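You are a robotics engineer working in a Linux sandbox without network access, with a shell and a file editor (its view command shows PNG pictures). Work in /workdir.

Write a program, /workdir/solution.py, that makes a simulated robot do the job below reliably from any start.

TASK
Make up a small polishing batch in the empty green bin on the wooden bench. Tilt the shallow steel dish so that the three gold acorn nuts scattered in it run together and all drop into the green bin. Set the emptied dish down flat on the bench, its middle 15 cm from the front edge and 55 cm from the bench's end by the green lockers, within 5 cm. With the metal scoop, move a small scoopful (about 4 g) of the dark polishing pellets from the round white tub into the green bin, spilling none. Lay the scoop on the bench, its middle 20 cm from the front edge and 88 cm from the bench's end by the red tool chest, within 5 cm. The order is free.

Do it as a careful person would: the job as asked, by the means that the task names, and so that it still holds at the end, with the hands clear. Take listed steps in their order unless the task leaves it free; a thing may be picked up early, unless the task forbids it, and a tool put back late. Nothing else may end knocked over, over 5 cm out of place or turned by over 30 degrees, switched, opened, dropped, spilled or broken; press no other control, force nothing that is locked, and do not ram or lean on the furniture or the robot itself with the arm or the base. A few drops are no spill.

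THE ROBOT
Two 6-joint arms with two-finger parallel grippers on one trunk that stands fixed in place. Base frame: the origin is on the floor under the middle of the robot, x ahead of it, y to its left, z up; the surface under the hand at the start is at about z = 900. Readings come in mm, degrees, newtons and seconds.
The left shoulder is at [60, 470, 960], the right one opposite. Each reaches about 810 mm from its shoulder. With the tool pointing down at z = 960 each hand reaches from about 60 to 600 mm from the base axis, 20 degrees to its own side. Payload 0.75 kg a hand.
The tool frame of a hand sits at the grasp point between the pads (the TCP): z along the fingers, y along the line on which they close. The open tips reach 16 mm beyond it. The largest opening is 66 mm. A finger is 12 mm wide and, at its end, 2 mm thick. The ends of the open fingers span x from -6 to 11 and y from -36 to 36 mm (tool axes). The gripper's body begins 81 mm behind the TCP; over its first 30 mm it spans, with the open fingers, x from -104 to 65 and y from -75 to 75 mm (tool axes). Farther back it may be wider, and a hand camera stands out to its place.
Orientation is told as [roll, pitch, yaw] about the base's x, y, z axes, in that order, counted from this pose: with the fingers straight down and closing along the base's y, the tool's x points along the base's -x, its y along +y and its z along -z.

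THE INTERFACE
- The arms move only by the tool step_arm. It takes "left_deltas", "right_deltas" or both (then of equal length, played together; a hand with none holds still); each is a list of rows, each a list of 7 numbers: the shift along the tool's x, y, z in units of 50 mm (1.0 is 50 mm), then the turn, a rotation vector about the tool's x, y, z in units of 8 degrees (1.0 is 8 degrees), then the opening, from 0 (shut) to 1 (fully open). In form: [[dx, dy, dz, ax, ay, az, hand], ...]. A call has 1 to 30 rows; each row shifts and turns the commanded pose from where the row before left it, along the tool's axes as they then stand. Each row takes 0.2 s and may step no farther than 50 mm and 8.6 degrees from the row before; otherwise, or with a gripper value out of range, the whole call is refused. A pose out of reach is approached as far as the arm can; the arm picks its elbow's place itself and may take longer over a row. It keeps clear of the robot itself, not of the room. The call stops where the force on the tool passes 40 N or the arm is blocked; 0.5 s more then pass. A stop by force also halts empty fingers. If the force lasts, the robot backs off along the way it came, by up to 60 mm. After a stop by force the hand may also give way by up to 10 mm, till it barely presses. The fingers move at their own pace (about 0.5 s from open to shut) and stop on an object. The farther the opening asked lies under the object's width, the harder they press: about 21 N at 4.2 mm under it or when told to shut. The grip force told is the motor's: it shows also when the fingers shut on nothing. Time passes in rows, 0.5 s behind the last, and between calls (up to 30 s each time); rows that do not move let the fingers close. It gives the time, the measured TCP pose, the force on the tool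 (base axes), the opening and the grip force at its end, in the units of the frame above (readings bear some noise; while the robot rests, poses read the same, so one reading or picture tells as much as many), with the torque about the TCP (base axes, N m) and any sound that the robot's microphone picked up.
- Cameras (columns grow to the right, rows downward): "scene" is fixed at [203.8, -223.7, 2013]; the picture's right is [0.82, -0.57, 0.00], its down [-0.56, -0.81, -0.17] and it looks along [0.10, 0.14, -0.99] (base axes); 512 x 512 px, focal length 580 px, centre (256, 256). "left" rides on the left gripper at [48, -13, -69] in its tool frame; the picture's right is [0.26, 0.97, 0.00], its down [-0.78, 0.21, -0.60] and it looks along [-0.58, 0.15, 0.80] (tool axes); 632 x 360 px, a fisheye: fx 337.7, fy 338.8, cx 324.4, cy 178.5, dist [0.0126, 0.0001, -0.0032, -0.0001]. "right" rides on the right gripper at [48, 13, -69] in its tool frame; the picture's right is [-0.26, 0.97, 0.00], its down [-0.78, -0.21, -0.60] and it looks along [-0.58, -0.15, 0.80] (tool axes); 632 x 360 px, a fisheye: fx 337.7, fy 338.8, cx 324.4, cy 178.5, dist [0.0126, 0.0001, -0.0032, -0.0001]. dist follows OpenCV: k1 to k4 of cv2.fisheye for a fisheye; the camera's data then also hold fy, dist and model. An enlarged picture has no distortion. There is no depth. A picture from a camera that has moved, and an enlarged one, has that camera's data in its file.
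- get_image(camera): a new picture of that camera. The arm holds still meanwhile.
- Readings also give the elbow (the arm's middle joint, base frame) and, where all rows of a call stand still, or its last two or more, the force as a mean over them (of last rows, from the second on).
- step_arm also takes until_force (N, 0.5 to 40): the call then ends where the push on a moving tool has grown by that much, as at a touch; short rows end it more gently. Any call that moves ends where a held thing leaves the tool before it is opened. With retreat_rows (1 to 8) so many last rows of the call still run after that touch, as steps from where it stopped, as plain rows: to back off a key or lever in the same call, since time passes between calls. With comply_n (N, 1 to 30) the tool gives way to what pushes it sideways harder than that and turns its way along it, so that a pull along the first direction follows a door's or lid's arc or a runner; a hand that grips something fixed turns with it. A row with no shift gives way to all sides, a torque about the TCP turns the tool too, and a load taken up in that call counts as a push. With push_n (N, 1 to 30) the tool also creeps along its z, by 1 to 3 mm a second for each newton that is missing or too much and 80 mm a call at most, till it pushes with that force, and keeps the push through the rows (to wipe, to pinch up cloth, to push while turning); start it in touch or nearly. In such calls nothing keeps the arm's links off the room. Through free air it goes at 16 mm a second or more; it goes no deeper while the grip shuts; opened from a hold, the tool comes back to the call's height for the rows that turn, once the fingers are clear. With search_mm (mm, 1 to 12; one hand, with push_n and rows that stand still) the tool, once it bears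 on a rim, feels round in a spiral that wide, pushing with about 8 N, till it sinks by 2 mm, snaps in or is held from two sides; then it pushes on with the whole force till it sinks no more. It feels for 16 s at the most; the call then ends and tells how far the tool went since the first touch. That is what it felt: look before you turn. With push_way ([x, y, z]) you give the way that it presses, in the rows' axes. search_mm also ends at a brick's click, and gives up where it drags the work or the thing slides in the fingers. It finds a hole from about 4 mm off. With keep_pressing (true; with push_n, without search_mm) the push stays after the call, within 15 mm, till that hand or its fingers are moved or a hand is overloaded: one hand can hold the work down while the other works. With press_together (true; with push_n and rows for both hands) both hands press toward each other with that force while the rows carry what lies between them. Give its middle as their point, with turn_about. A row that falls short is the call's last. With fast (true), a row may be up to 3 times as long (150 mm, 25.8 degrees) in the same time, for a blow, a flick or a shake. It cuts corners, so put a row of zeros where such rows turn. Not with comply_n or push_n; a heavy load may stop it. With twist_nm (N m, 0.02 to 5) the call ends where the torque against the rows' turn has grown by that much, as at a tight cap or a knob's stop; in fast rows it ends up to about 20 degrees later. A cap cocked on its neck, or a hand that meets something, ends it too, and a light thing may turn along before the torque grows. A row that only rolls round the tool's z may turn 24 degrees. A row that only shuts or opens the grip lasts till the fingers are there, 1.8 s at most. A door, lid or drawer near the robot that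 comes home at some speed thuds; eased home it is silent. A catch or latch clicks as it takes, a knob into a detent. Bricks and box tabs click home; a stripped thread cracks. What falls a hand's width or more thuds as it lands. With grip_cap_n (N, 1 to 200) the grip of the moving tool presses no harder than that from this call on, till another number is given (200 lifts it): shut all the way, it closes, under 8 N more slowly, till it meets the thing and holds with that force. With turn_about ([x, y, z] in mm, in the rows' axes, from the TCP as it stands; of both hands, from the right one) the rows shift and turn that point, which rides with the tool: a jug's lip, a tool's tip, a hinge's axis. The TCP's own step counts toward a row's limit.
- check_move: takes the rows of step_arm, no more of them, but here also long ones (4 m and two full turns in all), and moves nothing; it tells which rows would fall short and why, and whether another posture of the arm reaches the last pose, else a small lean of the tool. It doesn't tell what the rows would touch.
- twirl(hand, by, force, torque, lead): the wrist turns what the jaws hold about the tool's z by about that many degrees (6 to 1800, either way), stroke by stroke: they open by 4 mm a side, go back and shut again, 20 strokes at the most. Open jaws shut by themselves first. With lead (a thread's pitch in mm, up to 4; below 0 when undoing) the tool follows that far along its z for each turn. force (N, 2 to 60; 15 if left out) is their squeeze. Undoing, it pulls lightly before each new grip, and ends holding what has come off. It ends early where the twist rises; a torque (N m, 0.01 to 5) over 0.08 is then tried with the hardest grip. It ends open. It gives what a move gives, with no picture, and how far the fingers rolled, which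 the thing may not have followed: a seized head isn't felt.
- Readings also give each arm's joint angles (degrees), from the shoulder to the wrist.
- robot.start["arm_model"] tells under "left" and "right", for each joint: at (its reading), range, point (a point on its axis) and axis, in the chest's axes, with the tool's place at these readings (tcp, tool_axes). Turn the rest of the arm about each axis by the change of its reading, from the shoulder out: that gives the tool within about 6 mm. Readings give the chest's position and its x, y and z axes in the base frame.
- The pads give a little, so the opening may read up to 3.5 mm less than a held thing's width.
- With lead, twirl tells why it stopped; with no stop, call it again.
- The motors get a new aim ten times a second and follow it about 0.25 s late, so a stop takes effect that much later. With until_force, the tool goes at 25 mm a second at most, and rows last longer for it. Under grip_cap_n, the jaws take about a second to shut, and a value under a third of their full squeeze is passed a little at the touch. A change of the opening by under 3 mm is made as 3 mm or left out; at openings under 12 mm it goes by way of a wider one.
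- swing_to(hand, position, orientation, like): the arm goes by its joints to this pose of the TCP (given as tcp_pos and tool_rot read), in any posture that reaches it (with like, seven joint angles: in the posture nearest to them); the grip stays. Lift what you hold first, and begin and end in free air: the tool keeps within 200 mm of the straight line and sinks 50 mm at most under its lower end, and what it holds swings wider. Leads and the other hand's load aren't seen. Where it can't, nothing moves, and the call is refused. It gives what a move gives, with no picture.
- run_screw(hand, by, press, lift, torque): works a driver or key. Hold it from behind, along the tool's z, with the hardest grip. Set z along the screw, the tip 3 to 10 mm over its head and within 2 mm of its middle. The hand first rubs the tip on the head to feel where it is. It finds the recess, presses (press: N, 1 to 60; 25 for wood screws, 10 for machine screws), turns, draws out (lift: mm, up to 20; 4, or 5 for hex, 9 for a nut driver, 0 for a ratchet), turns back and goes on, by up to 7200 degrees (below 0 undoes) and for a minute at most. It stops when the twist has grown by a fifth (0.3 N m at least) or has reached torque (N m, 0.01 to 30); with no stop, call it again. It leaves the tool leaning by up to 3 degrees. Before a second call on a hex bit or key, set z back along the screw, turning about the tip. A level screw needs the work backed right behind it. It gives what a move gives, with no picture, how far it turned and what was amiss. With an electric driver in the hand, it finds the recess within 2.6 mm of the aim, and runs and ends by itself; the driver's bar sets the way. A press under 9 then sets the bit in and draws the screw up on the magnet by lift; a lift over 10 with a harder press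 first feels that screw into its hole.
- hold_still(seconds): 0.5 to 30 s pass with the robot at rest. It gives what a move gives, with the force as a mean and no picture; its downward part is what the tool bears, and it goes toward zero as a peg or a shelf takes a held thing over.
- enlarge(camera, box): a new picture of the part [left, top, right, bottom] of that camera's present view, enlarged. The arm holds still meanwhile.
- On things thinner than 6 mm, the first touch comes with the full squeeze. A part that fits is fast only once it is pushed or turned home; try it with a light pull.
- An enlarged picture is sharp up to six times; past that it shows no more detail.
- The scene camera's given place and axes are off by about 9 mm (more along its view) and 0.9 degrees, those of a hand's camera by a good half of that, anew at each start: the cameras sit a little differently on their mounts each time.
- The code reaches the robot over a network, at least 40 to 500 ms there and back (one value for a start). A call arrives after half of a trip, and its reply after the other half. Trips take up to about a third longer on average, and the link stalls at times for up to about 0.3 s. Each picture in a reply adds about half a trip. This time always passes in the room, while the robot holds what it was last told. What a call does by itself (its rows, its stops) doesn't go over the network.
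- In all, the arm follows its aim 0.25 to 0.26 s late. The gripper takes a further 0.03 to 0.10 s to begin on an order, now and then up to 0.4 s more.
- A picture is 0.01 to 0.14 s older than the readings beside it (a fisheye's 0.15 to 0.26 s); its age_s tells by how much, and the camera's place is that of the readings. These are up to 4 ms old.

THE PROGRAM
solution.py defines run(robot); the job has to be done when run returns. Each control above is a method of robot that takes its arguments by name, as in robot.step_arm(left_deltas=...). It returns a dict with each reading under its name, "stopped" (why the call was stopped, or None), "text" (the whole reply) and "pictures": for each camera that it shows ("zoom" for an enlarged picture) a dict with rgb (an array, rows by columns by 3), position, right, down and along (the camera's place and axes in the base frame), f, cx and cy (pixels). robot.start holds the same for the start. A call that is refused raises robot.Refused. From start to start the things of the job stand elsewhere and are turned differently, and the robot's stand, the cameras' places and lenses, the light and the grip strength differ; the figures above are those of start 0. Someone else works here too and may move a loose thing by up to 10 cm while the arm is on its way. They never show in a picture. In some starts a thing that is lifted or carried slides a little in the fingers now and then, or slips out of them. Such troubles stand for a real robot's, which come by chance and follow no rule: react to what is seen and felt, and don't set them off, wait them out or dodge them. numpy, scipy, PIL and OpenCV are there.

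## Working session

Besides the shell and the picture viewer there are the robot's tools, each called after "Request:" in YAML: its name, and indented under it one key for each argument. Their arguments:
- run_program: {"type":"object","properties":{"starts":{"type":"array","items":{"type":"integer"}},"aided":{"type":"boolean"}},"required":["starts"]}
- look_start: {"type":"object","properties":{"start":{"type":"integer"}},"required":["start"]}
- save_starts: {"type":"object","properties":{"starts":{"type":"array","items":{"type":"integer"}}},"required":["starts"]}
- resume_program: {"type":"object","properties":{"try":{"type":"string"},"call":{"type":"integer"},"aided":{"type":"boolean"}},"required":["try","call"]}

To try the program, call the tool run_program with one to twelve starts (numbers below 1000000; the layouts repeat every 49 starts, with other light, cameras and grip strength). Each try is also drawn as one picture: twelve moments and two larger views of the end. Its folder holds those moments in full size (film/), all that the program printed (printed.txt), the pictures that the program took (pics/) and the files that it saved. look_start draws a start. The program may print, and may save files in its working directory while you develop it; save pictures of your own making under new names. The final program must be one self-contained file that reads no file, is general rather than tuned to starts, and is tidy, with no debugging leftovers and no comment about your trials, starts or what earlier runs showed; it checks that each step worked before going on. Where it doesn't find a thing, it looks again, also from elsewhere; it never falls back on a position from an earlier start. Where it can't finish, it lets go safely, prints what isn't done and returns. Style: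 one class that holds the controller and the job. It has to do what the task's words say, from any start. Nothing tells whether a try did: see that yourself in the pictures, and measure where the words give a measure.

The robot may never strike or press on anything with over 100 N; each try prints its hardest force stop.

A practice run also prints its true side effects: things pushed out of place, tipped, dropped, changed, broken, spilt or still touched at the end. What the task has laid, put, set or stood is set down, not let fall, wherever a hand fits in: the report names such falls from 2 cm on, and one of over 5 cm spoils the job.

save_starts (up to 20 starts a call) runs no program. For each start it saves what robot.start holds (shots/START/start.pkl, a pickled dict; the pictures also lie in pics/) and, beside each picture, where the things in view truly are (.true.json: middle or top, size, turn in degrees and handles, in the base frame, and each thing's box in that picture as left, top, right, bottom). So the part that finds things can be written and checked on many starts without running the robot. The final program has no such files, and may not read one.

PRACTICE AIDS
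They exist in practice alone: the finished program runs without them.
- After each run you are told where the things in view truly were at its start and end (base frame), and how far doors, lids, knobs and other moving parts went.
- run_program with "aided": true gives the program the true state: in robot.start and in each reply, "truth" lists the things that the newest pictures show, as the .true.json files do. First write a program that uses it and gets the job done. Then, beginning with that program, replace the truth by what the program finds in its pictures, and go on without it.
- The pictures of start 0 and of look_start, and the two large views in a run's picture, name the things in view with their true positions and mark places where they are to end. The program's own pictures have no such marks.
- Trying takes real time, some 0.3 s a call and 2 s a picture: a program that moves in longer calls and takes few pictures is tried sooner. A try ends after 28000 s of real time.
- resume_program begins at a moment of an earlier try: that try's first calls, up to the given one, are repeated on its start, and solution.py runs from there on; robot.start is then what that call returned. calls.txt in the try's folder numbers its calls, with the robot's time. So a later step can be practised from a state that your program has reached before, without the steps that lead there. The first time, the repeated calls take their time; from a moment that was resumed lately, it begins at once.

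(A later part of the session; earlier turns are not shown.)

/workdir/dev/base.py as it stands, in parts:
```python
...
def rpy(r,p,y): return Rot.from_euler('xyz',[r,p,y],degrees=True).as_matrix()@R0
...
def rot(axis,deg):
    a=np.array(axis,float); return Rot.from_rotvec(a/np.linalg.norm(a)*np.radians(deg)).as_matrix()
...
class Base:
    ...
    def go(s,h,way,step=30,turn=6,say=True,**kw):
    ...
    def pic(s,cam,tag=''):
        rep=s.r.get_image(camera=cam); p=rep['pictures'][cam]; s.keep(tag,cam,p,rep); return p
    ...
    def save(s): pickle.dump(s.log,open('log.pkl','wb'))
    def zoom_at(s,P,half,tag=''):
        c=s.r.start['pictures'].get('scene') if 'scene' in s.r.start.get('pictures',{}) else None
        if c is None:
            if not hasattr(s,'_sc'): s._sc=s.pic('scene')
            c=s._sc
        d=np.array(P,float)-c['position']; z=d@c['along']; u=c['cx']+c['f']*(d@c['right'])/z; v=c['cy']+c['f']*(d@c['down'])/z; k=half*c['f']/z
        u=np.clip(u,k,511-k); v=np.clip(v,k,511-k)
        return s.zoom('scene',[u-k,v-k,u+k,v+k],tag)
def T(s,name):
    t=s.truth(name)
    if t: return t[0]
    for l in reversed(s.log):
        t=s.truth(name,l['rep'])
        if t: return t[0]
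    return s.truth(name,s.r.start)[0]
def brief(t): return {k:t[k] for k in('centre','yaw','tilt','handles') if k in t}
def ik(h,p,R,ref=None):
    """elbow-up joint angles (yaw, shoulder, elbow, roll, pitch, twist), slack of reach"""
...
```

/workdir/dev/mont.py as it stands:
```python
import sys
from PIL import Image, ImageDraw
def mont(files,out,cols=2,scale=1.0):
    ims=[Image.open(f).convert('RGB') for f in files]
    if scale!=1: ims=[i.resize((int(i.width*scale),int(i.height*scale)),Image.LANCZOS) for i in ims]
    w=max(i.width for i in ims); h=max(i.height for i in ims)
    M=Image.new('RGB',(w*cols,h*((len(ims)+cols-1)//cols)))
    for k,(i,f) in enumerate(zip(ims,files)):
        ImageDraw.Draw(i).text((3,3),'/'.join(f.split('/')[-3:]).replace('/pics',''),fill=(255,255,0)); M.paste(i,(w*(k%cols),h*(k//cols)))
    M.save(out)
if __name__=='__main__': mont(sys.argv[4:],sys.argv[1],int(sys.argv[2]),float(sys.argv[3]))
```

```bash
cd /workdir; D=$(ls -d runs/*/ | tail -1); cat ${D}printed.txt | cut -c1-220 | head -30;  P=${D}pics; python3 dev/mont.py dev/m.png 3 1 $(ls $P/*_left.png | tail -9); python3 dev/mont.py dev/m2.png 4 0.9 $(ls $P/*zoom.png)
```

```text
 right t 5.1 at [ 325.7 -329.   920.5] [  0.3 -45.7  -3.3] err [1.9 1.1 4.2] [ 0.2 -0.7 -0.1] F [-2.6  2.   6.6] T [-0.24, -0.02, -0.37] w 33.1 0.1 q [50.4, -16.2, 0.0, 149.2, -69.1, 37.9, 107.6]  []
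err [0.7 1.1 1.5] {'centre': [363.0, -332.0, 921.0], 'yaw': 176.0, 'tilt': 0, 'handles': [[298.0, -329.0, 925.0]]}
grip right t 6.7 at [ 326.6 -329.7  920.5] [  0.1 -45.9  -3.1] err [2.8 0.4 4.2] [ 0.  -0.9 -0. ] F [-2.1  2.4  7.6] T [-0.27, 0.01, -0.38] w 14.6 21.2 q [50.2, -16.1, 0.0, 149.3, -69.5, 37.8, 107.7]  []
 right t 9.1 at [ 324.  -330.5 1041.3] [ -1.8 -44.5  -1.6] err [-1.  -0.4 -7.7] [-1.3  0.6  0.1] F [ 2.   2.1 -9.6] T [0.2, -0.17, 0.3] w 14.4 20.8 q [50.3, -29.9, 0.0, 132.6, -43.2, 56.4, 70.6]  []
{'centre': [361.0, -336.0, 1037.0], 'yaw': 178.0, 'tilt': 9, 'handles': [[296.0, -335.0, 1047.0]]}
 left t 13.2 at [ 359.7   16.7 1073.4] [ -0.5 -23.5 -99.6] err [-0.3  3.7 -6.6] [1.6 0.2 0.2] F [-13.7  16.6  -9.3] T [0.37, 0.12, -0.08] w 66.0 0.0 q [50.0, 28.8, 0.0, 49.3, 18.0, 86.8, -48.3]  []
 right t 17.1 at [ 273.7 -199.9 1110.4] [-0.5  5.1 51.8] err [ 0.4 -0.9 -1.7] [-0.4 -0.3  0.1] F [ -6.8 -10.5 -11.9] T [0.32, -0.13, 0.1] w 14.4 21.2 q [51.9, 1.3, 0.0, 78.9, -0.5, 104.9, 0.0]  []
(array([ 312.5, -137.9,  986.7]), 54, 55) [ 273.3 -199.  1112.1]
 right t 19.6 at [ 274.5 -197.8 1058.8] [-0.5  6.1 51.9] err [ 1.2  1.2 -3.3] [-1.2  0.3  0.2] F [5.7 8.4 5.5] T [-0.31, 0.33, 0.0] w 14.4 20.6 q [52.0, 1.6, 0.0, 88.6, -0.5, 95.9, 0.0]  []
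-10 940 50 true -19 (array([ 310.7, -136.5,  932.9]), 55, 56) [330.0, -127.0, 940.0]
 right t 21.4 at [ 278.9 -192.9 1040.7] [-0.5  4.9 51.9] err [-0.6 -1.8  3.6] [-0.2 -0.5  0.2] F [1.2 1.2 7.7] T [-0.28, 0.27, -0.01] w 14.4 21.6 q [52.0, 2.2, 0.0, 91.3, -0.5, 91.5, 0.0]  []
0 915 50 true -11 (array([ 317.5, -130.9,  916.7]), 54, 55) [330.0, -127.0, 940.0]
 right t 22.9 at [ 286.2 -184.3 1021.6] [-0.5  1.2 52. ] err [ 0.7 -0.8 -3. ] [-1.3  0.3  0.2] F [5.  8.4 6.1] T [-0.34, 0.14, -0.05] w 14.4 21.2 q [51.9, 2.2, 0.0, 94.7, -0.5, 84.4, -0.1]  []
20 910 45 true 17 (array([ 334.8, -109.6,  908.8]), 46, 46) [330.0, -127.0, 940.0]
 right t 24.6 at [ 293.6 -174.7 1004.7] [-0.5 -5.1 51.9] err [ 0.8 -0.4 -7.8] [-1.8  0.8  0.1] F [ 9.  11.2  3.7] T [-0.36, 0.14, -0.01] w 14.2 21.2 q [51.9, 0.9, 0.0, 99.8, -0.5, 74.3, 0.1]  []
45 910 38 true 49 (array([356. , -85.4, 911.4]), 35, 35) [337.0, -118.0, 940.0]
 right t 26.3 at [ 291.8 -177.   998.7] [ -0.6 -13.3  52.1] err [ 1.  -0.2 -8.2] [-1.7  0.6  0.2] F [ 7.5 11.2  4.2] T [-0.43, 0.17, -0.01] w 14.4 21.0 q [52.0, -4.4, 0.0, 108.0, -0.7, 63.2, 0.2]  []
55 920 30 true 55 (array([360.5, -80.4, 917.4]), 28, 29) [337.0, -118.0, 940.0]
 right t 28.0 at [ 283.5 -186.3  997.5] [ -0.5 -25.5  52.3] err [ 0.5  0.3 -7.8] [-1.5  0.6  0.3] F [ 8.5 11.4  2.2] T [-0.39, 0.2, 0.02] w 13.9 21.6 q [52.0, -13.4, 0.0, 120.4, -0.5, 47.6, 0.1]  []
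58 945 18 true 53 (array([360.3, -83.8, 931.2]), 22, 22) [335.0, -120.0, 940.0]
 right t 29.9 at [ 277.1 -194.1  997.2] [ -0.7 -38.4  52.6] err [ 0.3  0.5 -6.5] [-1.6  0.6  0.4] F [ 7.4 11.9  1.1] T [-0.39, 0.19, 0.02] w 13.7 21.3 q [52.0, -21.2, 0.0, 132.2, -0.8, 30.7, 0.2]  []
58 975 5 true 53 (array([364.4, -86.4, 960.2]), 10, 10) [332.0, -125.0, 940.0]
 right t 31.5 at [ 264.3 -211.   996.9] [ -1.1 -48.6  52.6] err [ 0.4 -0.1 -6.3] [-1.5  0.3 -0. ] F [ 8.4 11.5  1.1] T [-0.32, 0.3, 0.01] w 13.2 20.9 q [52.2, -29.1, 0.0, 143.1, -2.9, 17.5, 2.5]  []
40 1000 -5 true 37 (array([354.6, -99.4, 986.2]), -1, 2) [323.0, -139.0, 940.0]
 left t 34.3 at [ 303.7  293.2 1155.9] [  0.    0.5 -60.4] err [ 3.7 -6.8 -2.1] [ 0.4  0.2 -0.4] F [10.  -7.4  8.5] T [-0.28, -0.17, -0.06] w 66.0 0.1 q [36.1, -8.1, 0.0, 80.6, -0.3, 108.0, -24.4]  []
 right t 36.7 at [ 296.5 -102.4  998.7] [ -0.7 -49.3  60. ] err [ 0.4 -5.5 -4.5] [-0.8 -0.  -0.3] F [ -7.5 -10.1  -1.9] T [-0.06, -0.05, 0.05] w 13.2 21.0 q [56.3, -7.7, 0.0, 124.8, 8.7, 13.9, -10.9]  []
 right t 39.0 at [ 299.1  -95.3 1022. ] [ -0.8 -34.6  60.1] err [ 0.  -3.4 -4.1] [-0.7 -0.4 -0.1] F [ -6.7 -11.2  -5.5] T [0.34, -0.09, -0.01] w 13.2 21.4 q [57.0, -3.5, 0.0, 108.2, 1.5, 40.7, -3.7]  []
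[]
 right t 40.8 at [ 303.5  -87.3 1032.4] [ -0.6 -24.6  59.9] err [-0.2 -3.5 -2.6] [-0.6 -0.3 -0.1] F [ -6.8 -12.   -6.1] T [0.23, -0.31, 0.0] w 13.2 21.1 q [57.3, 2.7, 0.0, 95.5, 0.6, 57.2, -2.7]  []
[]
```

View /workdir/dev/m.png

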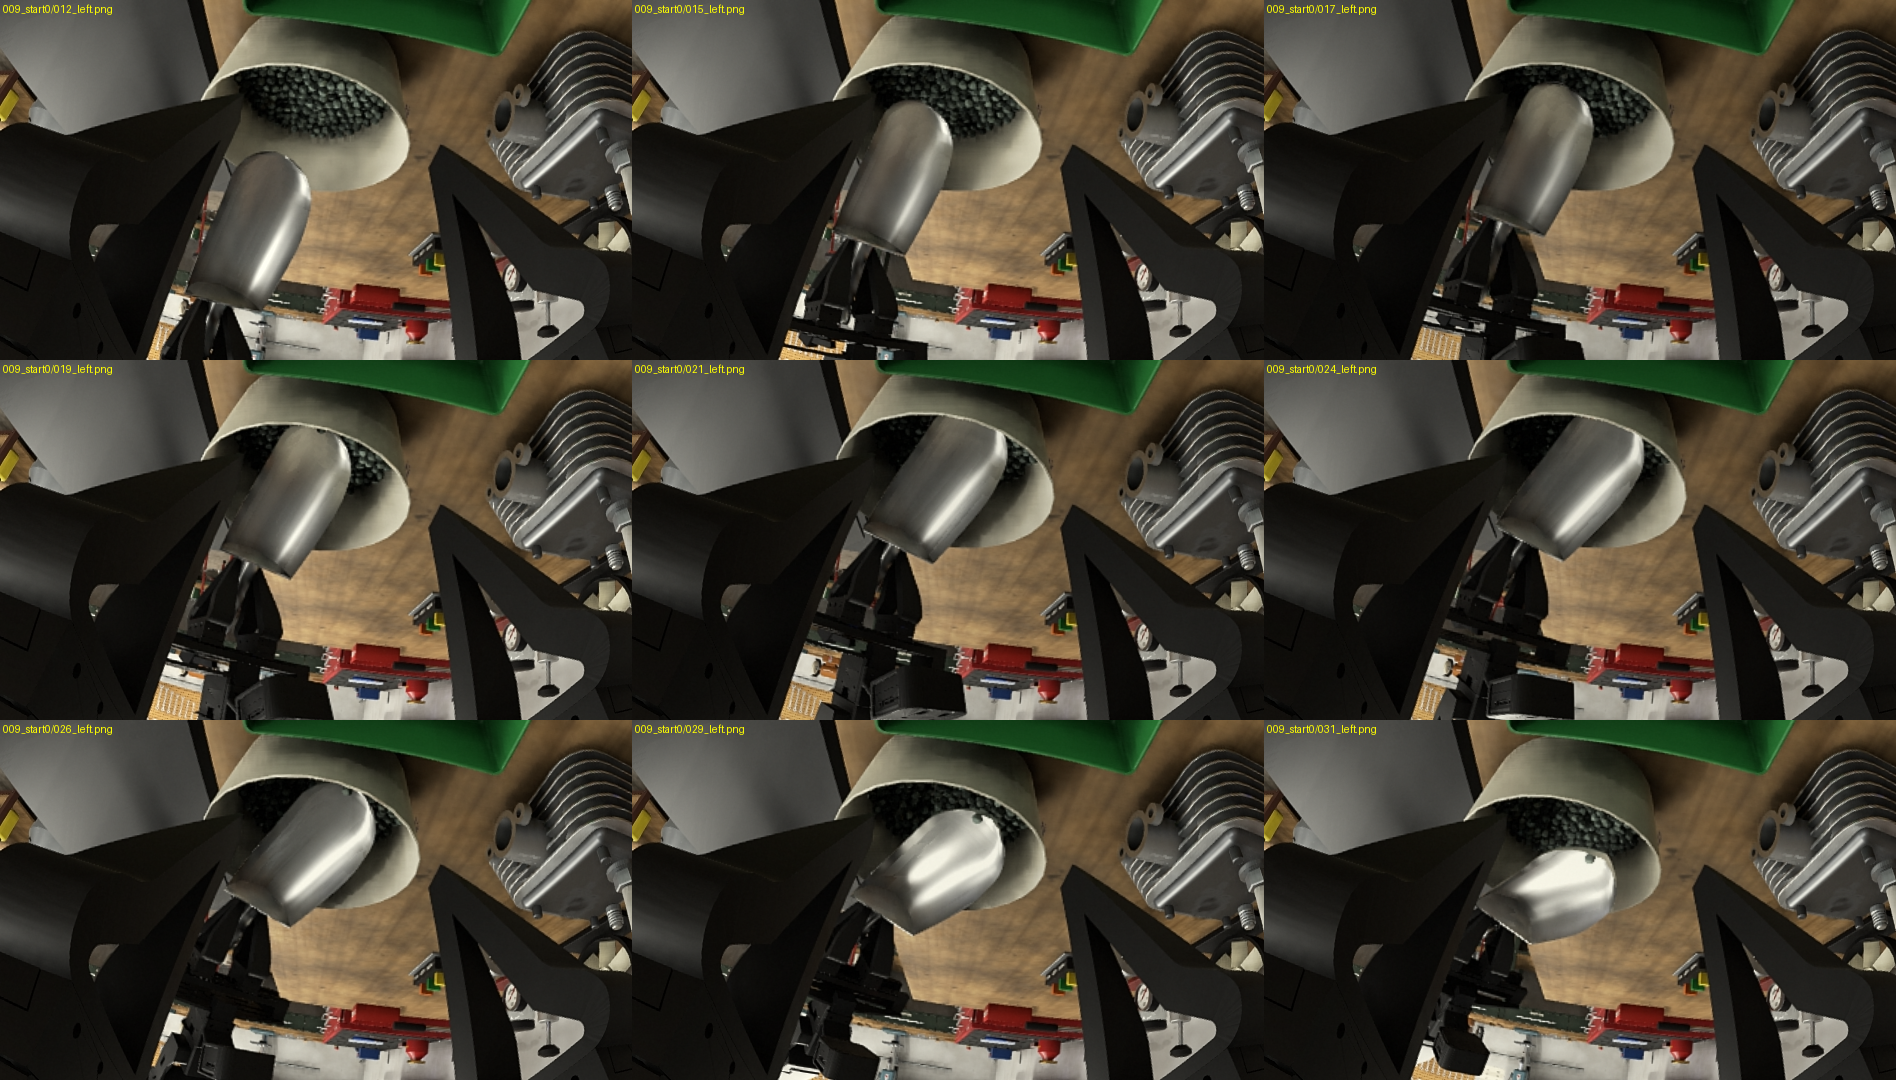

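View /workdir/dev/m2.png

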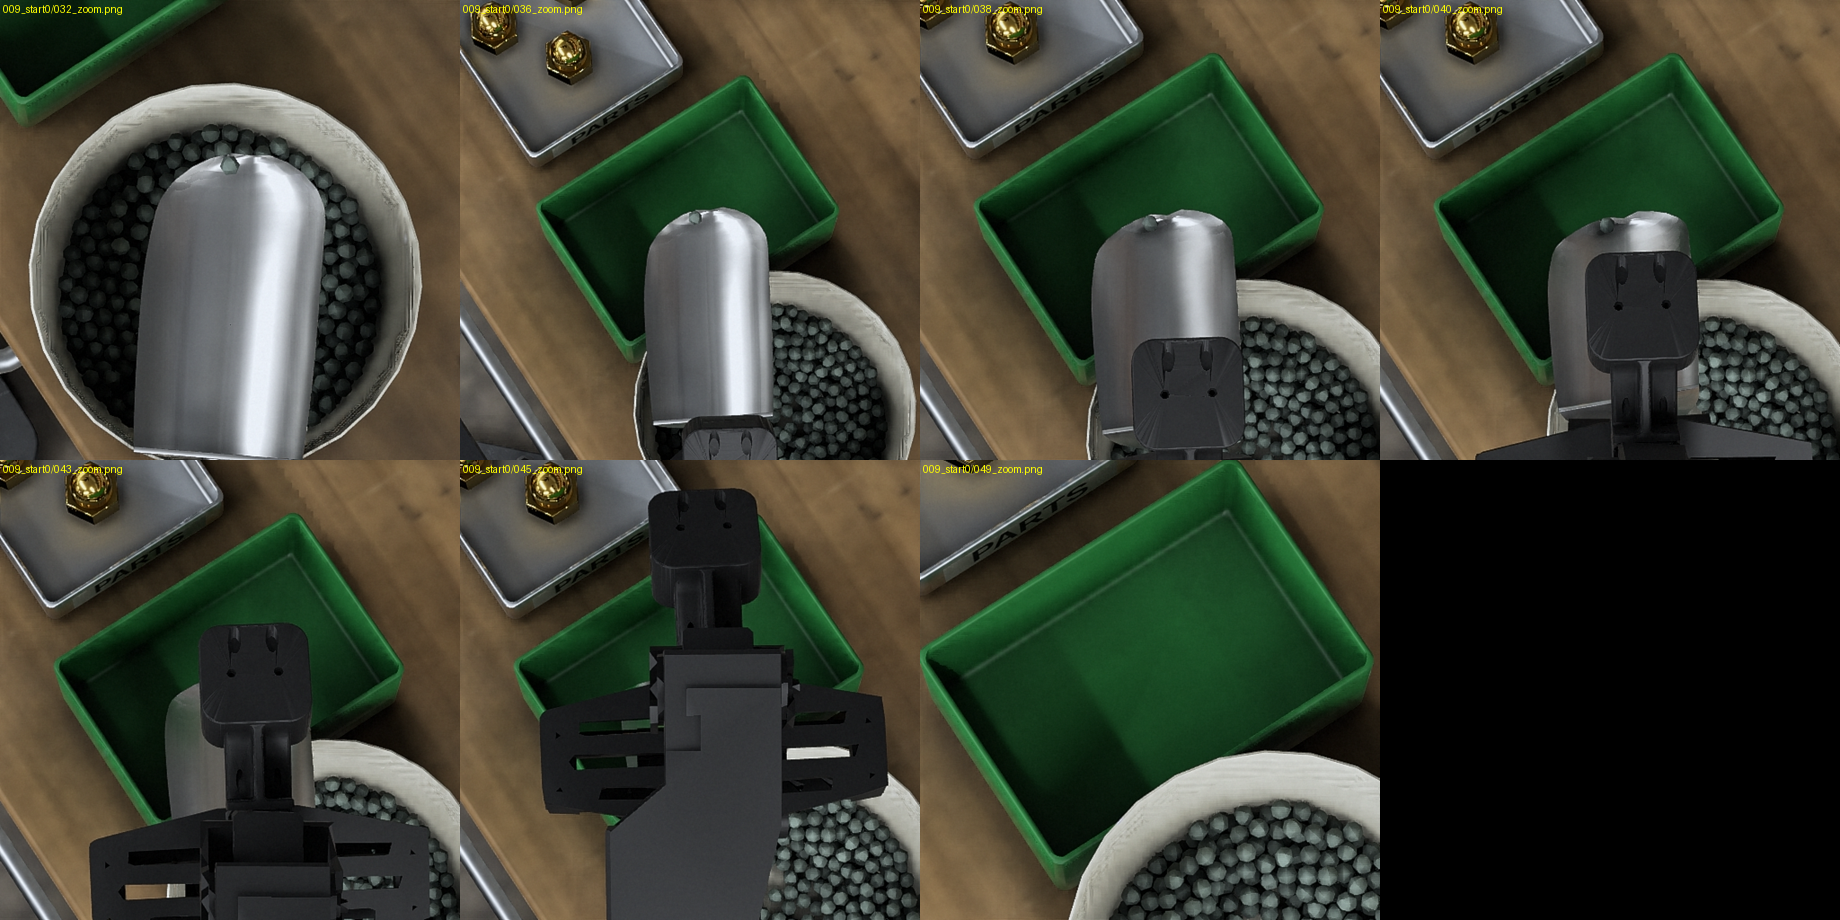

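```bash
cd /workdir; head -9 runs/009_start0/calls.txt; cat > dev/e5.py <<'E'
def run(robot):
    s=Base(robot); h='right'; s.open[h]=0
    G=np.array([-37,0,21.])
    for hd,pitch,roll in [(50,0,0),(50,0,-90),(50,0,90),(50,50,0),(50,80,0)]:
        S=rot([0,0,1],hd)@rot([0,1,0],pitch)@rot([1,0,0],roll)
        c=np.array([330,-200,1130.]) if pitch==0 else np.array([300,-230,1080.])
        p,R=c+S@(G-[30,0,20]),S@rpy(0,-45,0)
        print(ik(h,p,R))
        if roll==90: s.go(h,[(p,rot([0,0,1],hd)@rpy(0,-45,0))])
        if pitch==50: s.go(h,[(p+[0,0,20],rot([0,0,1],hd)@rpy(0,-45,0))])
        s.go(h,[(p,R)]); print(brief(T(s,'flour scoop')))
        if pitch==0: s.zoom_at(c+S@[-30,0,0],125,'side'); s.zoom_at(c+S@[40,0,0],65,'side')
        s.pic(h)
    s.save()
E
cat dev/base.py dev/e5.py > solution.py
```

```text
1 2.2 s step_arm
2 3.8 s step_arm
3 5.1 s step_arm
4 6.7 s step_arm
5 6.9 s get_image
6 9.1 s step_arm
7 9.4 s get_image
8 13.2 s step_arm
9 17.1 s step_arm
```

Request:
resume_program:
  try: "009_start0"
  call: 6
  aided: true

```text
start 0: the program ran to its end; ended at 35 s after 19 calls; force stops 0; side effects: media scoop is still touched; picture: runs/010_start0/film.png
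truly, at the start (base frame, mm): parts dish middle [370.0, 200.0, 912.0], turned 0.0 degrees; finished bin middle [370.0, 30.0, 930.0], turned 90.0 degrees; tarnished acorn nut middle [340.0, 220.0, 919.0], turned 0.0 degrees; tarnished acorn nut middle [370.0, 175.0, 919.0], turned 0.0 degrees; tarnished acorn nut middle [400.0, 220.0, 919.0], turned 0.0 degrees; main bench top top [630.0, -200.0, 900.0], turned -90.0 degrees; flour scoop middle [361.0, -332.0, 921.0], turned 177.0 degrees; tub of tumbling media middle [330.0, -127.0, 940.0], turned 92.0 degrees; idle screw middle [549.0, -350.0, 970.0], turned to 0.0 degrees (shut 0.0, open 180.0); carburettor top middle [600.0, -350.0, 1025.0], turned -90.0 degrees; new spark plug middle [590.0, 460.0, 944.0], turned 0.0 degrees; used spark plug middle [590.0, 420.0, 944.0], turned 0.0 degrees; horn fuse middle [600.0, -514.0, 937.0], turned -90.0 degrees; choke knob middle [628.0, -388.0, 998.0], slid to -0.0 (shut 0.0, open 15.0); sooty spark plug middle [590.0, 380.0, 944.0], turned 0.0 degrees; lamp fuse middle [600.0, -560.0, 937.0], turned -90.0 degrees
truly, at the end (base frame, mm): parts dish middle [370.0, 200.0, 912.0], turned 0.0 degrees; finished bin middle [370.0, 30.0, 930.0], turned 90.0 degrees; tarnished acorn nut middle [340.0, 220.0, 919.0], turned 0.0 degrees; tarnished acorn nut middle [370.0, 175.0, 919.0], turned 0.0 degrees; tarnished acorn nut middle [400.0, 220.0, 919.0], turned 0.0 degrees; main bench top top [630.0, -200.0, 900.0], turned -90.0 degrees; flour scoop middle [293.0, -240.0, 1115.0], turned -123.0 degrees; tub of tumbling media middle [330.0, -127.0, 940.0], turned 92.0 degrees; idle screw middle [549.0, -350.0, 970.0], turned to 0.0 degrees (shut 0.0, open 180.0); carburettor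 top middle [600.0, -350.0, 1025.0], turned -90.0 degrees; new spark plug middle [590.0, 460.0, 944.0], turned 0.0 degrees; used spark plug middle [590.0, 420.0, 944.0], turned 0.0 degrees; sooty spark plug middle [590.0, 380.0, 944.0], turned 0.0 degrees; spark plug rack middle [590.0, 400.0, 912.0], turned -90.0 degrees; carburettor middle [606.0, -350.0, 957.0], turned -90.0 degrees; choke knob middle [628.0, -388.0, 998.0], slid to -0.0 (shut 0.0, open 15.0)
truly, parts that move: idle screw turns from 0 (shut) to 180 (open) degrees: 0 at the start, 0 to 0 on the way, 0 at the end; choke knob slides from 0 (shut) to 15 (open) mm: -0 at the start, -0 to -0 on the way, -0 at the end; bearing drawer slides from 0 (shut) to 304 (open) mm: 0 at the start, 0 to 0 on the way, 0 at the end
 -254.6 1135.7] [ -0.5 -46.   50.3] err [-1.  -3.3  4.7] [ 0.5 -0.9 -0.1] F [ -7.7  -2.5 -11.1] T [0.1, -0.35, -0.09] w 14.4 20.8 q [38.6, -36.0, 0.0, 119.0, 10.0, 51.9, -14.4]  []
{'centre': [308.0, -227.0, 1136.0], 'yaw': -128.0, 'tilt': 10, 'handles': [[269.0, -279.0, 1143.0]]}
(array([ 82.4, -24. , 139.4, -95.5,  78.6,  25.9]), np.float64(340.60138621345686))
 right t 16.7 at [ 287.1 -252.5 1139.8] [-90.2  -1.5  94.7] err [ 0.9 -1.8  9.8] [ 1.5 -0.1 -0.3] F [ 2.5 -0.2  4.4] T [-0.07, 0.34, 0.32] w 14.4 20.9 q [82.1, -25.0, 0.0, 138.1, -95.2, 78.5, 25.1]  []
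{'centre': [316.0, -233.0, 1133.0], 'yaw': -135.0, 'tilt': 81, 'handles': [[266.0, -276.0, 1136.0]]}
(array([  4.4, -15.4, 132.2,  89.7,  90.5, -26.8]), np.float64(306.998490651749))
 right t 21.5 at [ 286.7 -254.6 1134.6] [ -0.6 -45.6  50.2] err [-1.  -2.6  4.6] [ 0.2 -0.7 -0.2] F [ -5.7  -1.7 -11. ] T [0.15, -0.38, -0.09] w 14.4 21.5 q [38.7, -35.7, 0.0, 118.8, 9.6, 52.2, -14.1]  []
 right t 25.2 at [ 287.4 -252.7 1140. ] [89.9 -1.8  5.1] err [-0.3 -0.7 10. ] [ 0.1 -1.8  0.1] F [1.1 2.6 5.4] T [-0.39, -0.06, -0.33] w 14.6 20.7 q [4.3, -16.3, 0.0, 130.8, 89.6, 90.7, -26.3]  []
{'centre': [316.0, -230.0, 1149.0], 'yaw': -127.0, 'tilt': 96, 'handles': [[280.0, -284.0, 1143.0]]}
(array([ 44.6,  -7.2,  84.4,  -0.5, 107.7,  -5.5]), np.float64(119.2840053376911))
 right t 29.9 at [ 273.7 -263.8 1149.9] [  0.8 -44.2  49.3] err [ 0.9 -1.4 -2.1] [-0.2  1.  -0.1] F [ 3.3 -1.1 -6.7] T [-0.26, 0.38, 0.15] w 14.6 21.0 q [38.3, -37.4, 0.0, 116.1, 10.0, 58.1, -13.3]  []
 right t 32.5 at [ 272.6 -265.  1139.6] [ 0.   3.6 49.6] err [-0.2 -2.6  7.6] [ 1.1 -0.9 -0.4] F [ -7.8 -10.1 -12.3] T [0.34, -0.21, 0.07] w 14.6 20.9 q [44.2, -8.0, 0.0, 83.8, -0.4, 107.9, -5.6]  []
{'centre': [285.0, -246.0, 1113.0], 'yaw': -126.0, 'tilt': 53, 'handles': [[266.0, -277.0, 1167.0]]}
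(array([ 46.2,  19.4,  53.8,  -3.5, 141.7,  -5.9]), np.float64(41.193625346918225))
 right t 34.5 at [ 284.4 -251.4 1146.2] [-0.2 19.4 49.7] err [ -8.8 -13.2   0. ] [ 11.8 -10.2  -0.2] F [-10.  -11.5 -13.3] T [0.31, -0.33, 0.05] w 14.6 20.5 q [45.3, 6.0, 0.0, 68.0, -2.0, 125.3, -5.4]  []
REBASE None [ -8.8 -13.2   0. ] [-0.1 15.6 -0.3] ['right hand out of reach, approached as far as the arm can: row 4 (row 4: joint 5 at its end (1 is at the shoulder); short by 6.0 mm and 4.0 degrees)', "right joints allow a turn about the tool's z of: [180.0, -170.0]"]
{'centre': [293.0, -240.0, 1115.0], 'yaw': -123.0, 'tilt': 69, 'handles': [[283.0, -258.0, 1177.0]]}
```

```bash
cd /workdir; D=$(ls -d runs/*/ | tail -1); P=${D}pics; ls $P | grep png | tr '\n' ' '; python3 dev/mont.py dev/m.png 3 1 $(ls $P/*zoom.png)
```

```text
011_scene.png 012_zoom.png 013_zoom.png 014_right.png 016_zoom.png 018_zoom.png 019_right.png 023_zoom.png 024_zoom.png 025_right.png 029_right.png 031_right.png 
```

View /workdir/dev/m.png

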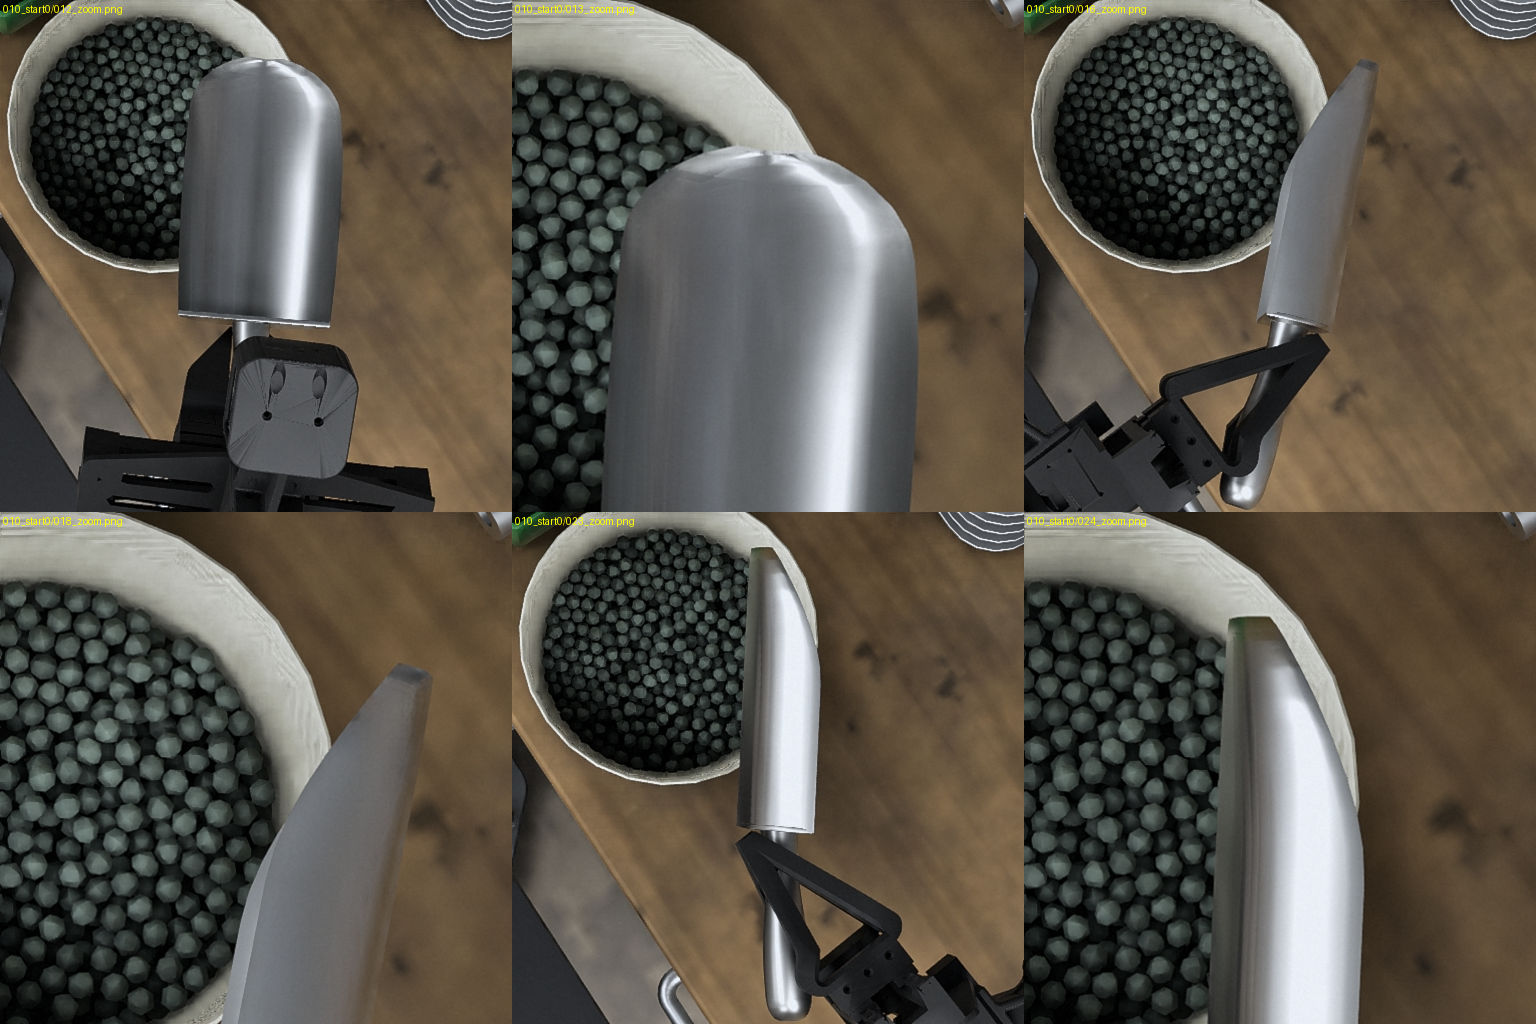

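```bash
cd /workdir; cat > dev/dig.py <<'E'
class Dig(Base):
    G=np.array([-37,0,21.]); HEEL=np.array([108,0,0.]); al=49
    def tool(s,tip,hd,pitch,roll=0):
        S=rot([0,0,1],hd)@rot([0,1,0],pitch)@rot([1,0,0],roll)
        return np.array(tip,float)+S@(s.G-s.HEEL), S@rpy(0,-s.al,0)
    def tip(s):
        sc=T(s,'flour scoop'); c=np.array(sc['centre']); v=c-sc['handles'][0]; pi=np.degrees(np.arctan2(-v[2],np.hypot(*v[:2])))-3.5
        S=rot([0,0,1],np.degrees(np.arctan2(v[1],v[0])))@rot([0,1,0],pi)
        return c+S@(s.HEEL-[0,0,20.5]),round(pi),sc['tilt']
    def trial(s,name,parts,dump=True):
        h='right'
        c=np.array(T(s,'tub of tumbling media')['centre'],float); c[2]=0
        hd=np.degrees(np.arctan2(c[1]+470,c[0]-60)); S=rot([0,0,1],hd); off=np.zeros(3)
        def at(a,z,pitch,v=0,roll=0): return s.tool(c+S@[a,v,z]+off,hd,pitch,roll)
        f=parts[0][0][0]
        s.go(h,[at(f[0]+20,995,*f[2:]),at(f[0],945,*f[2:])],say=False)
        t=s.tip(); e=t[0]-(c+S@[f[0],f[3] if len(f)>3 else 0,945]); off[:2]=-e[:2]; off[2]=-e[2]*.7; print('==',name,'err',e,t[1:])
        for way,step,turn in parts:
            s.go(h,[at(*w) for w in way],step=step,turn=turn,say=False)
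            t=s.tip(); c2=np.array(T(s,'tub of tumbling media')['centre']); c2[2]=0
            print('  ',way[-1],'true',S.T@(t[0]-c2),t[1:],'tub',S.T@(c2-c),'F',s.last['right_contact_force'],s.last['right_width'])
        s.go(h,[at(30,1010,0)],step=10,turn=4,say=False)
        s.zoom_at(c+S@[-10,0,1000],90,name)
        if dump:
            s.go(h,[at(0,1005,25),at(0,995,35,0,95),at(0,995,35,0,95),at(0,995,35,0,95),at(0,1005,30)],say=False)
            s.go(h,[at(0,1010,0)],say=False); s.zoom_at(c+S@[-10,0,1000],90,name+' dumped')
E
cat > dev/e6.py <<'E'
def run(robot):
    s=Dig(robot); s.open['right']=0
    s.go('right',[s.tool([330,-150,1030],50,20)])
    out=([(55,935,24),(60,965,12),(55,995,0)],8,4)
    s.trial('A',[([(-25,904,62)],8,4),([(35,904,60)],6,4),([(50,906,34)],5,3),out])
    s.trial('B',[([(-10,904,50)],8,4),([(45,904,40)],6,4),([(55,906,32)],5,3),out])
    s.trial('C',[([(-25,904,62)],8,4),([(45,904,62)],6,4),([(55,915,50),(58,922,28)],5,3),out])
    s.trial('D',[([(-25,904,62)],8,4),([(50,904,40),(55,922,26)],25,8),out])
    s.save()
E
cat dev/base.py dev/dig.py dev/e6.py > solution.py
```

```text
(no output)
```

Request:
resume_program:
  try: "009_start0"
  call: 6
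  aided: true

```text
start 0: the program ran to its end; ended at 114 s after 45 calls; force stops 0; side effects: media scoop is still touched; picture: runs/011_start0/film.png
truly, at the start (base frame, mm): parts dish middle [370.0, 200.0, 912.0], turned 0.0 degrees; finished bin middle [370.0, 30.0, 930.0], turned 90.0 degrees; tarnished acorn nut middle [340.0, 220.0, 919.0], turned 0.0 degrees; tarnished acorn nut middle [370.0, 175.0, 919.0], turned 0.0 degrees; tarnished acorn nut middle [400.0, 220.0, 919.0], turned 0.0 degrees; main bench top top [630.0, -200.0, 900.0], turned -90.0 degrees; flour scoop middle [361.0, -332.0, 921.0], turned 177.0 degrees; tub of tumbling media middle [330.0, -127.0, 940.0], turned 92.0 degrees; idle screw middle [549.0, -350.0, 970.0], turned to 0.0 degrees (shut 0.0, open 180.0); carburettor top middle [600.0, -350.0, 1025.0], turned -90.0 degrees; new spark plug middle [590.0, 460.0, 944.0], turned 0.0 degrees; used spark plug middle [590.0, 420.0, 944.0], turned 0.0 degrees; horn fuse middle [600.0, -514.0, 937.0], turned -90.0 degrees; choke knob middle [628.0, -388.0, 998.0], slid to -0.0 (shut 0.0, open 15.0); sooty spark plug middle [590.0, 380.0, 944.0], turned 0.0 degrees; lamp fuse middle [600.0, -560.0, 937.0], turned -90.0 degrees
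truly, at the end (base frame, mm): parts dish middle [370.0, 200.0, 912.0], turned 0.0 degrees; finished bin middle [371.0, 37.0, 930.0], turned 89.0 degrees; tarnished acorn nut middle [340.0, 220.0, 919.0], turned 0.0 degrees; tarnished acorn nut middle [370.0, 175.0, 919.0], turned 0.0 degrees; tarnished acorn nut middle [400.0, 220.0, 919.0], turned 0.0 degrees; main bench top top [630.0, -200.0, 900.0], turned -90.0 degrees; flour scoop middle [282.0, -199.0, 1034.0], turned -128.0 degrees; tub of tumbling media middle [354.0, -100.0, 940.0], turned 94.0 degrees; idle screw middle [549.0, -350.0, 970.0], turned to 0.0 degrees (shut 0.0, open 180.0); carburettor top middle [600.0, -350.0, 1025.0], turned -90.0 degrees; new spark plug middle [590.0, 460.0, 944.0], turned 0.0 degrees; bearing drawer middle [390.0, -444.0, 767.0], slid to 0.0 (shut 0.0, open 304.0); used spark plug middle [590.0, 420.0, 944.0], turned 0.0 degrees; carburettor middle [606.0, -350.0, 957.0], turned -90.0 degrees; sooty spark plug middle [590.0, 380.0, 944.0], turned 0.0 degrees; cylinder head middle [588.0, -100.0, 947.0], turned -90.0 degrees
truly, parts that move: idle screw turns from 0 (shut) to 180 (open) degrees: 0 at the start, 0 to 0 on the way, 0 at the end; choke knob slides from 0 (shut) to 15 (open) mm: -0 at the start, -0 to -0 on the way, -0 at the end; bearing drawer slides from 0 (shut) to 304 (open) mm: 0 at the start, 0 to 0 on the way, 0 at the end; relay drawer slides from 0 (shut) to 304 (open) mm: 0 at the start, 0 to 0 on the way, 0 at the end; fuse drawer slides from 0 (shut) to 304 (open) mm: 0 at the start, 0 to 0 on the way, 0 at the end
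 right t 12.0 at [ 247.1 -251.5 1104.2] [ -0.2 -30.2  49.7] err [ 0.1 -2.6  4.9] [ 0.8 -0.9 -0.4] F [ -6.1  -5.2 -11.3] T [0.18, -0.34, -0.04] w 14.4 20.8 q [49.6, -32.5, 0.0, 116.4, -0.2, 65.9, 0.0]  []
== A err [-0.   7.2  4. ] (62, 64)
   (-25, 904, 62) true [-19.    1.7 911.2] (58, 61) tub [0. 0. 0.] F [10.5, 13.3, 6.7] 14.4
   (35, 904, 60) true [ 28.3  -0.9 914.8] (61, 61) tub [0. 0. 0.] F [-10.5, -15.0, -7.5] 14.4
   (50, 906, 34) true [ 47.   -1.6 910.8] (33, 34) tub [0. 0. 0.] F [8.8, 10.4, 2.2] 14.2
   (55, 995, 0) true [ 47.4  -8.8 991.6] (3, 8) tub [0. 0. 0.] F [9.0, 9.9, 1.4] 14.2
== B err [-4.8 -2.   1. ] (55, 54)
   (-10, 904, 50) true [ -9.3   0.7 912.2] (53, 53) tub [0. 0. 0.] F [3.8, 5.3, 6.7] 12.7
   (45, 904, 40) true [ 45.5  -1.3 914.1] (43, 43) tub [0. 0. 0.] F [2.5, 3.9, 6.6] 12.7
   (55, 906, 32) true [ 47.7  -1.4 911.2] (33, 34) tub [12.8 -0.1  0. ] F [7.6, 10.6, 3.9] 12.7
   (55, 995, 0) true [ 44.9  -4.4 995.5] (3, 7) tub [12.8 -0.1  0. ] F [8.6, 9.3, 1.9] 12.7
== C err [-2.2  0.9 -0.8] (66, 66)
   (-25, 904, 62) true [-27.2   1.  907.2] (66, 66) tub [0. 0. 0.] F [11.6, 15.7, 7.1] 12.7
   (45, 904, 62) true [ 43.8  -0.9 917.7] (64, 64) tub [0. 0. 0.] F [-15.2, -19.7, -9.6] 12.7
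   (58, 922, 28) true [ 52.    0.5 917.8] (34, 34) tub [0. 0. 0.] F [9.0, 12.4, 2.6] 12.7
   (55, 995, 0) true [ 53.1  -4.1 987.1] (6, 8) tub [0. 0. 0.] F [7.5, 11.7, 1.1] 12.7
== D err [-6.2 -5.8  1.1] (68, 68)
   (-25, 904, 62) true [-22.9   1.1 911.7] (67, 67) tub [0. 0. 0.] F [5.2, 7.1, 5.5] 12.7
   (55, 922, 26) true [ 33.3   1.9 915.2] (32, 32) tub [23.3 -2.1  0. ] F [7.9, 12.4, 2.6] 12.7
   (55, 995, 0) true [ 37.3  -3.9 987.5] (5, 8) tub [23.3 -2.1  0. ] F [6.3, 11.3, 1.6] 12.7
```

```bash
cd /workdir; D=$(ls -d runs/*/ | tail -1); P=${D}pics; head -8 ${D}printed.txt | cut -c1-200; python3 dev/mont.py dev/m.png 4 0.8 $(ls $P/*zoom.png)
```

```text
 right t 12.0 at [ 247.1 -251.5 1104.2] [ -0.2 -30.2  49.7] err [ 0.1 -2.6  4.9] [ 0.8 -0.9 -0.4] F [ -6.1  -5.2 -11.3] T [0.18, -0.34, -0.04] w 14.4 20.8 q [49.6, -32.5, 0.0, 116.4, -0.2, 65.9, 0.0] 
== A err [-0.   7.2  4. ] (62, 64)
   (-25, 904, 62) true [-19.    1.7 911.2] (58, 61) tub [0. 0. 0.] F [10.5, 13.3, 6.7] 14.4
   (35, 904, 60) true [ 28.3  -0.9 914.8] (61, 61) tub [0. 0. 0.] F [-10.5, -15.0, -7.5] 14.4
   (50, 906, 34) true [ 47.   -1.6 910.8] (33, 34) tub [0. 0. 0.] F [8.8, 10.4, 2.2] 14.2
   (55, 995, 0) true [ 47.4  -8.8 991.6] (3, 8) tub [0. 0. 0.] F [9.0, 9.9, 1.4] 14.2
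== B err [-4.8 -2.   1. ] (55, 54)
   (-10, 904, 50) true [ -9.3   0.7 912.2] (53, 53) tub [0. 0. 0.] F [3.8, 5.3, 6.7] 12.7
```

View /workdir/dev/m.png

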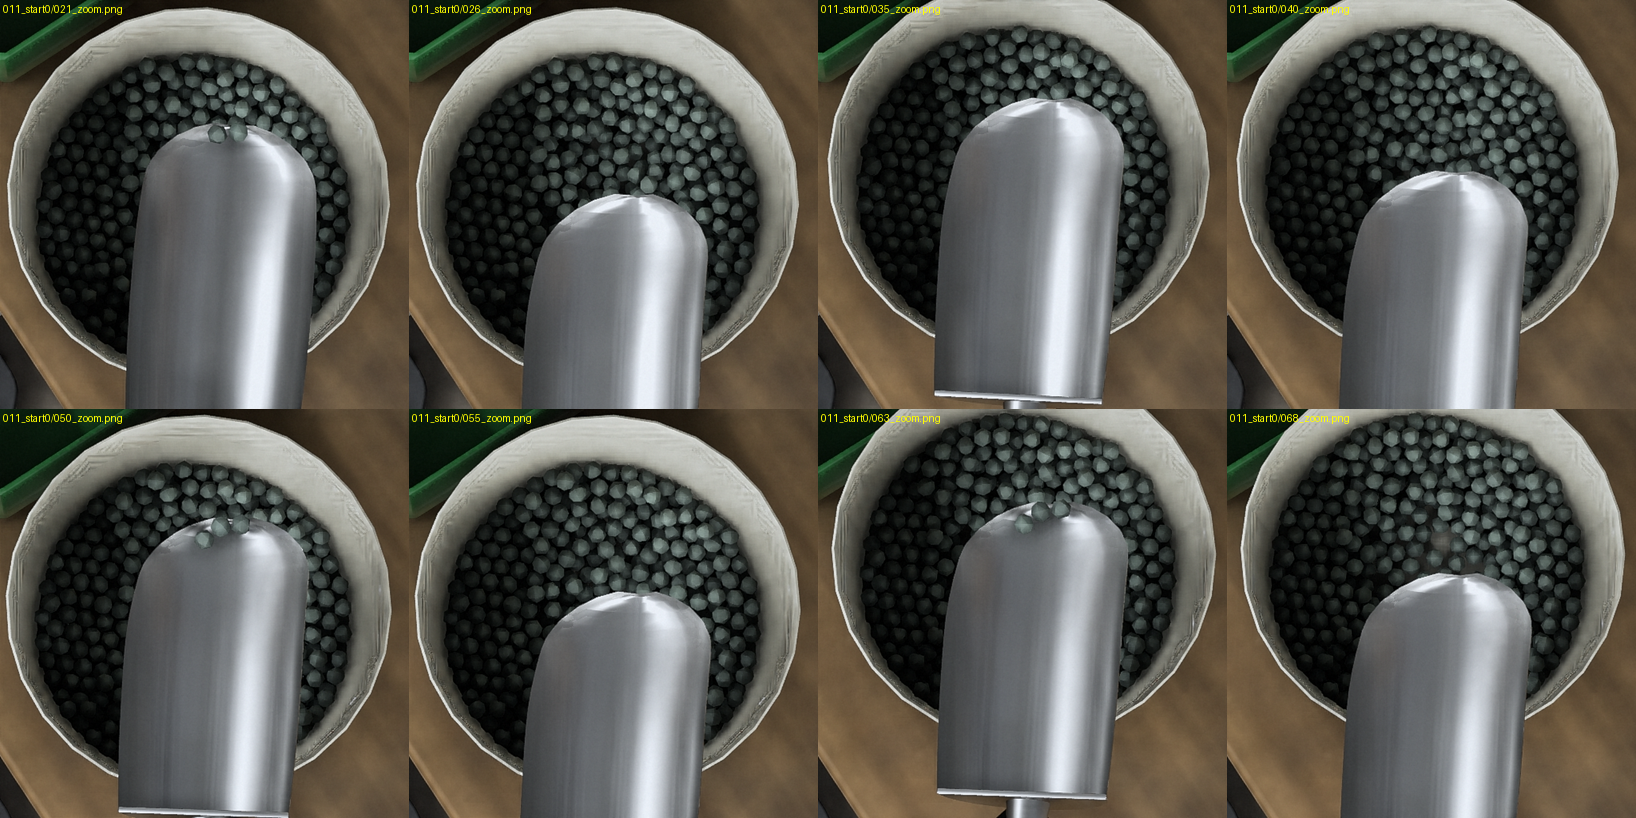

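```bash
cd /workdir; grep -n enlarge runs/011_start0/calls.txt; wc -l runs/011_start0/calls.txt; cat > dev/e7.py <<'E'
def run(robot):
    s=Dig(robot); s.open['right']=0; h='right'
    s.go(h,[s.tool([380,-110,1030],52,0),s.tool([420,-300,1030],25,0)]); s.zoom_at([400,-310,1030],90)
    s.go(h,[s.tool([420,-300,960],25,25),s.tool([420,-300,935],25,35,95),s.tool([420,-300,935],25,35,95),s.tool([420,-300,935],25,35,95)])
    print(s.last['text'][-300:])
    s.go(h,[s.tool([420,-300,1000],25,25),s.tool([330,-450,1030],5,25)]); s.zoom_at([400,-310,900],150); print([t['name'] for t in s.log[-1]['rep']['truth']])
E
cat dev/base.py dev/dig.py dev/e7.py > solution.py
```

```text
15:15 27.1 s enlarge
19:19 38.6 s enlarge
26:26 51.3 s enlarge
30:30 62.8 s enlarge
37:37 79.0 s enlarge
41:41 90.7 s enlarge
47:47 102.1 s enlarge
51:51 113.8 s enlarge
51 runs/011_start0/calls.txt
```

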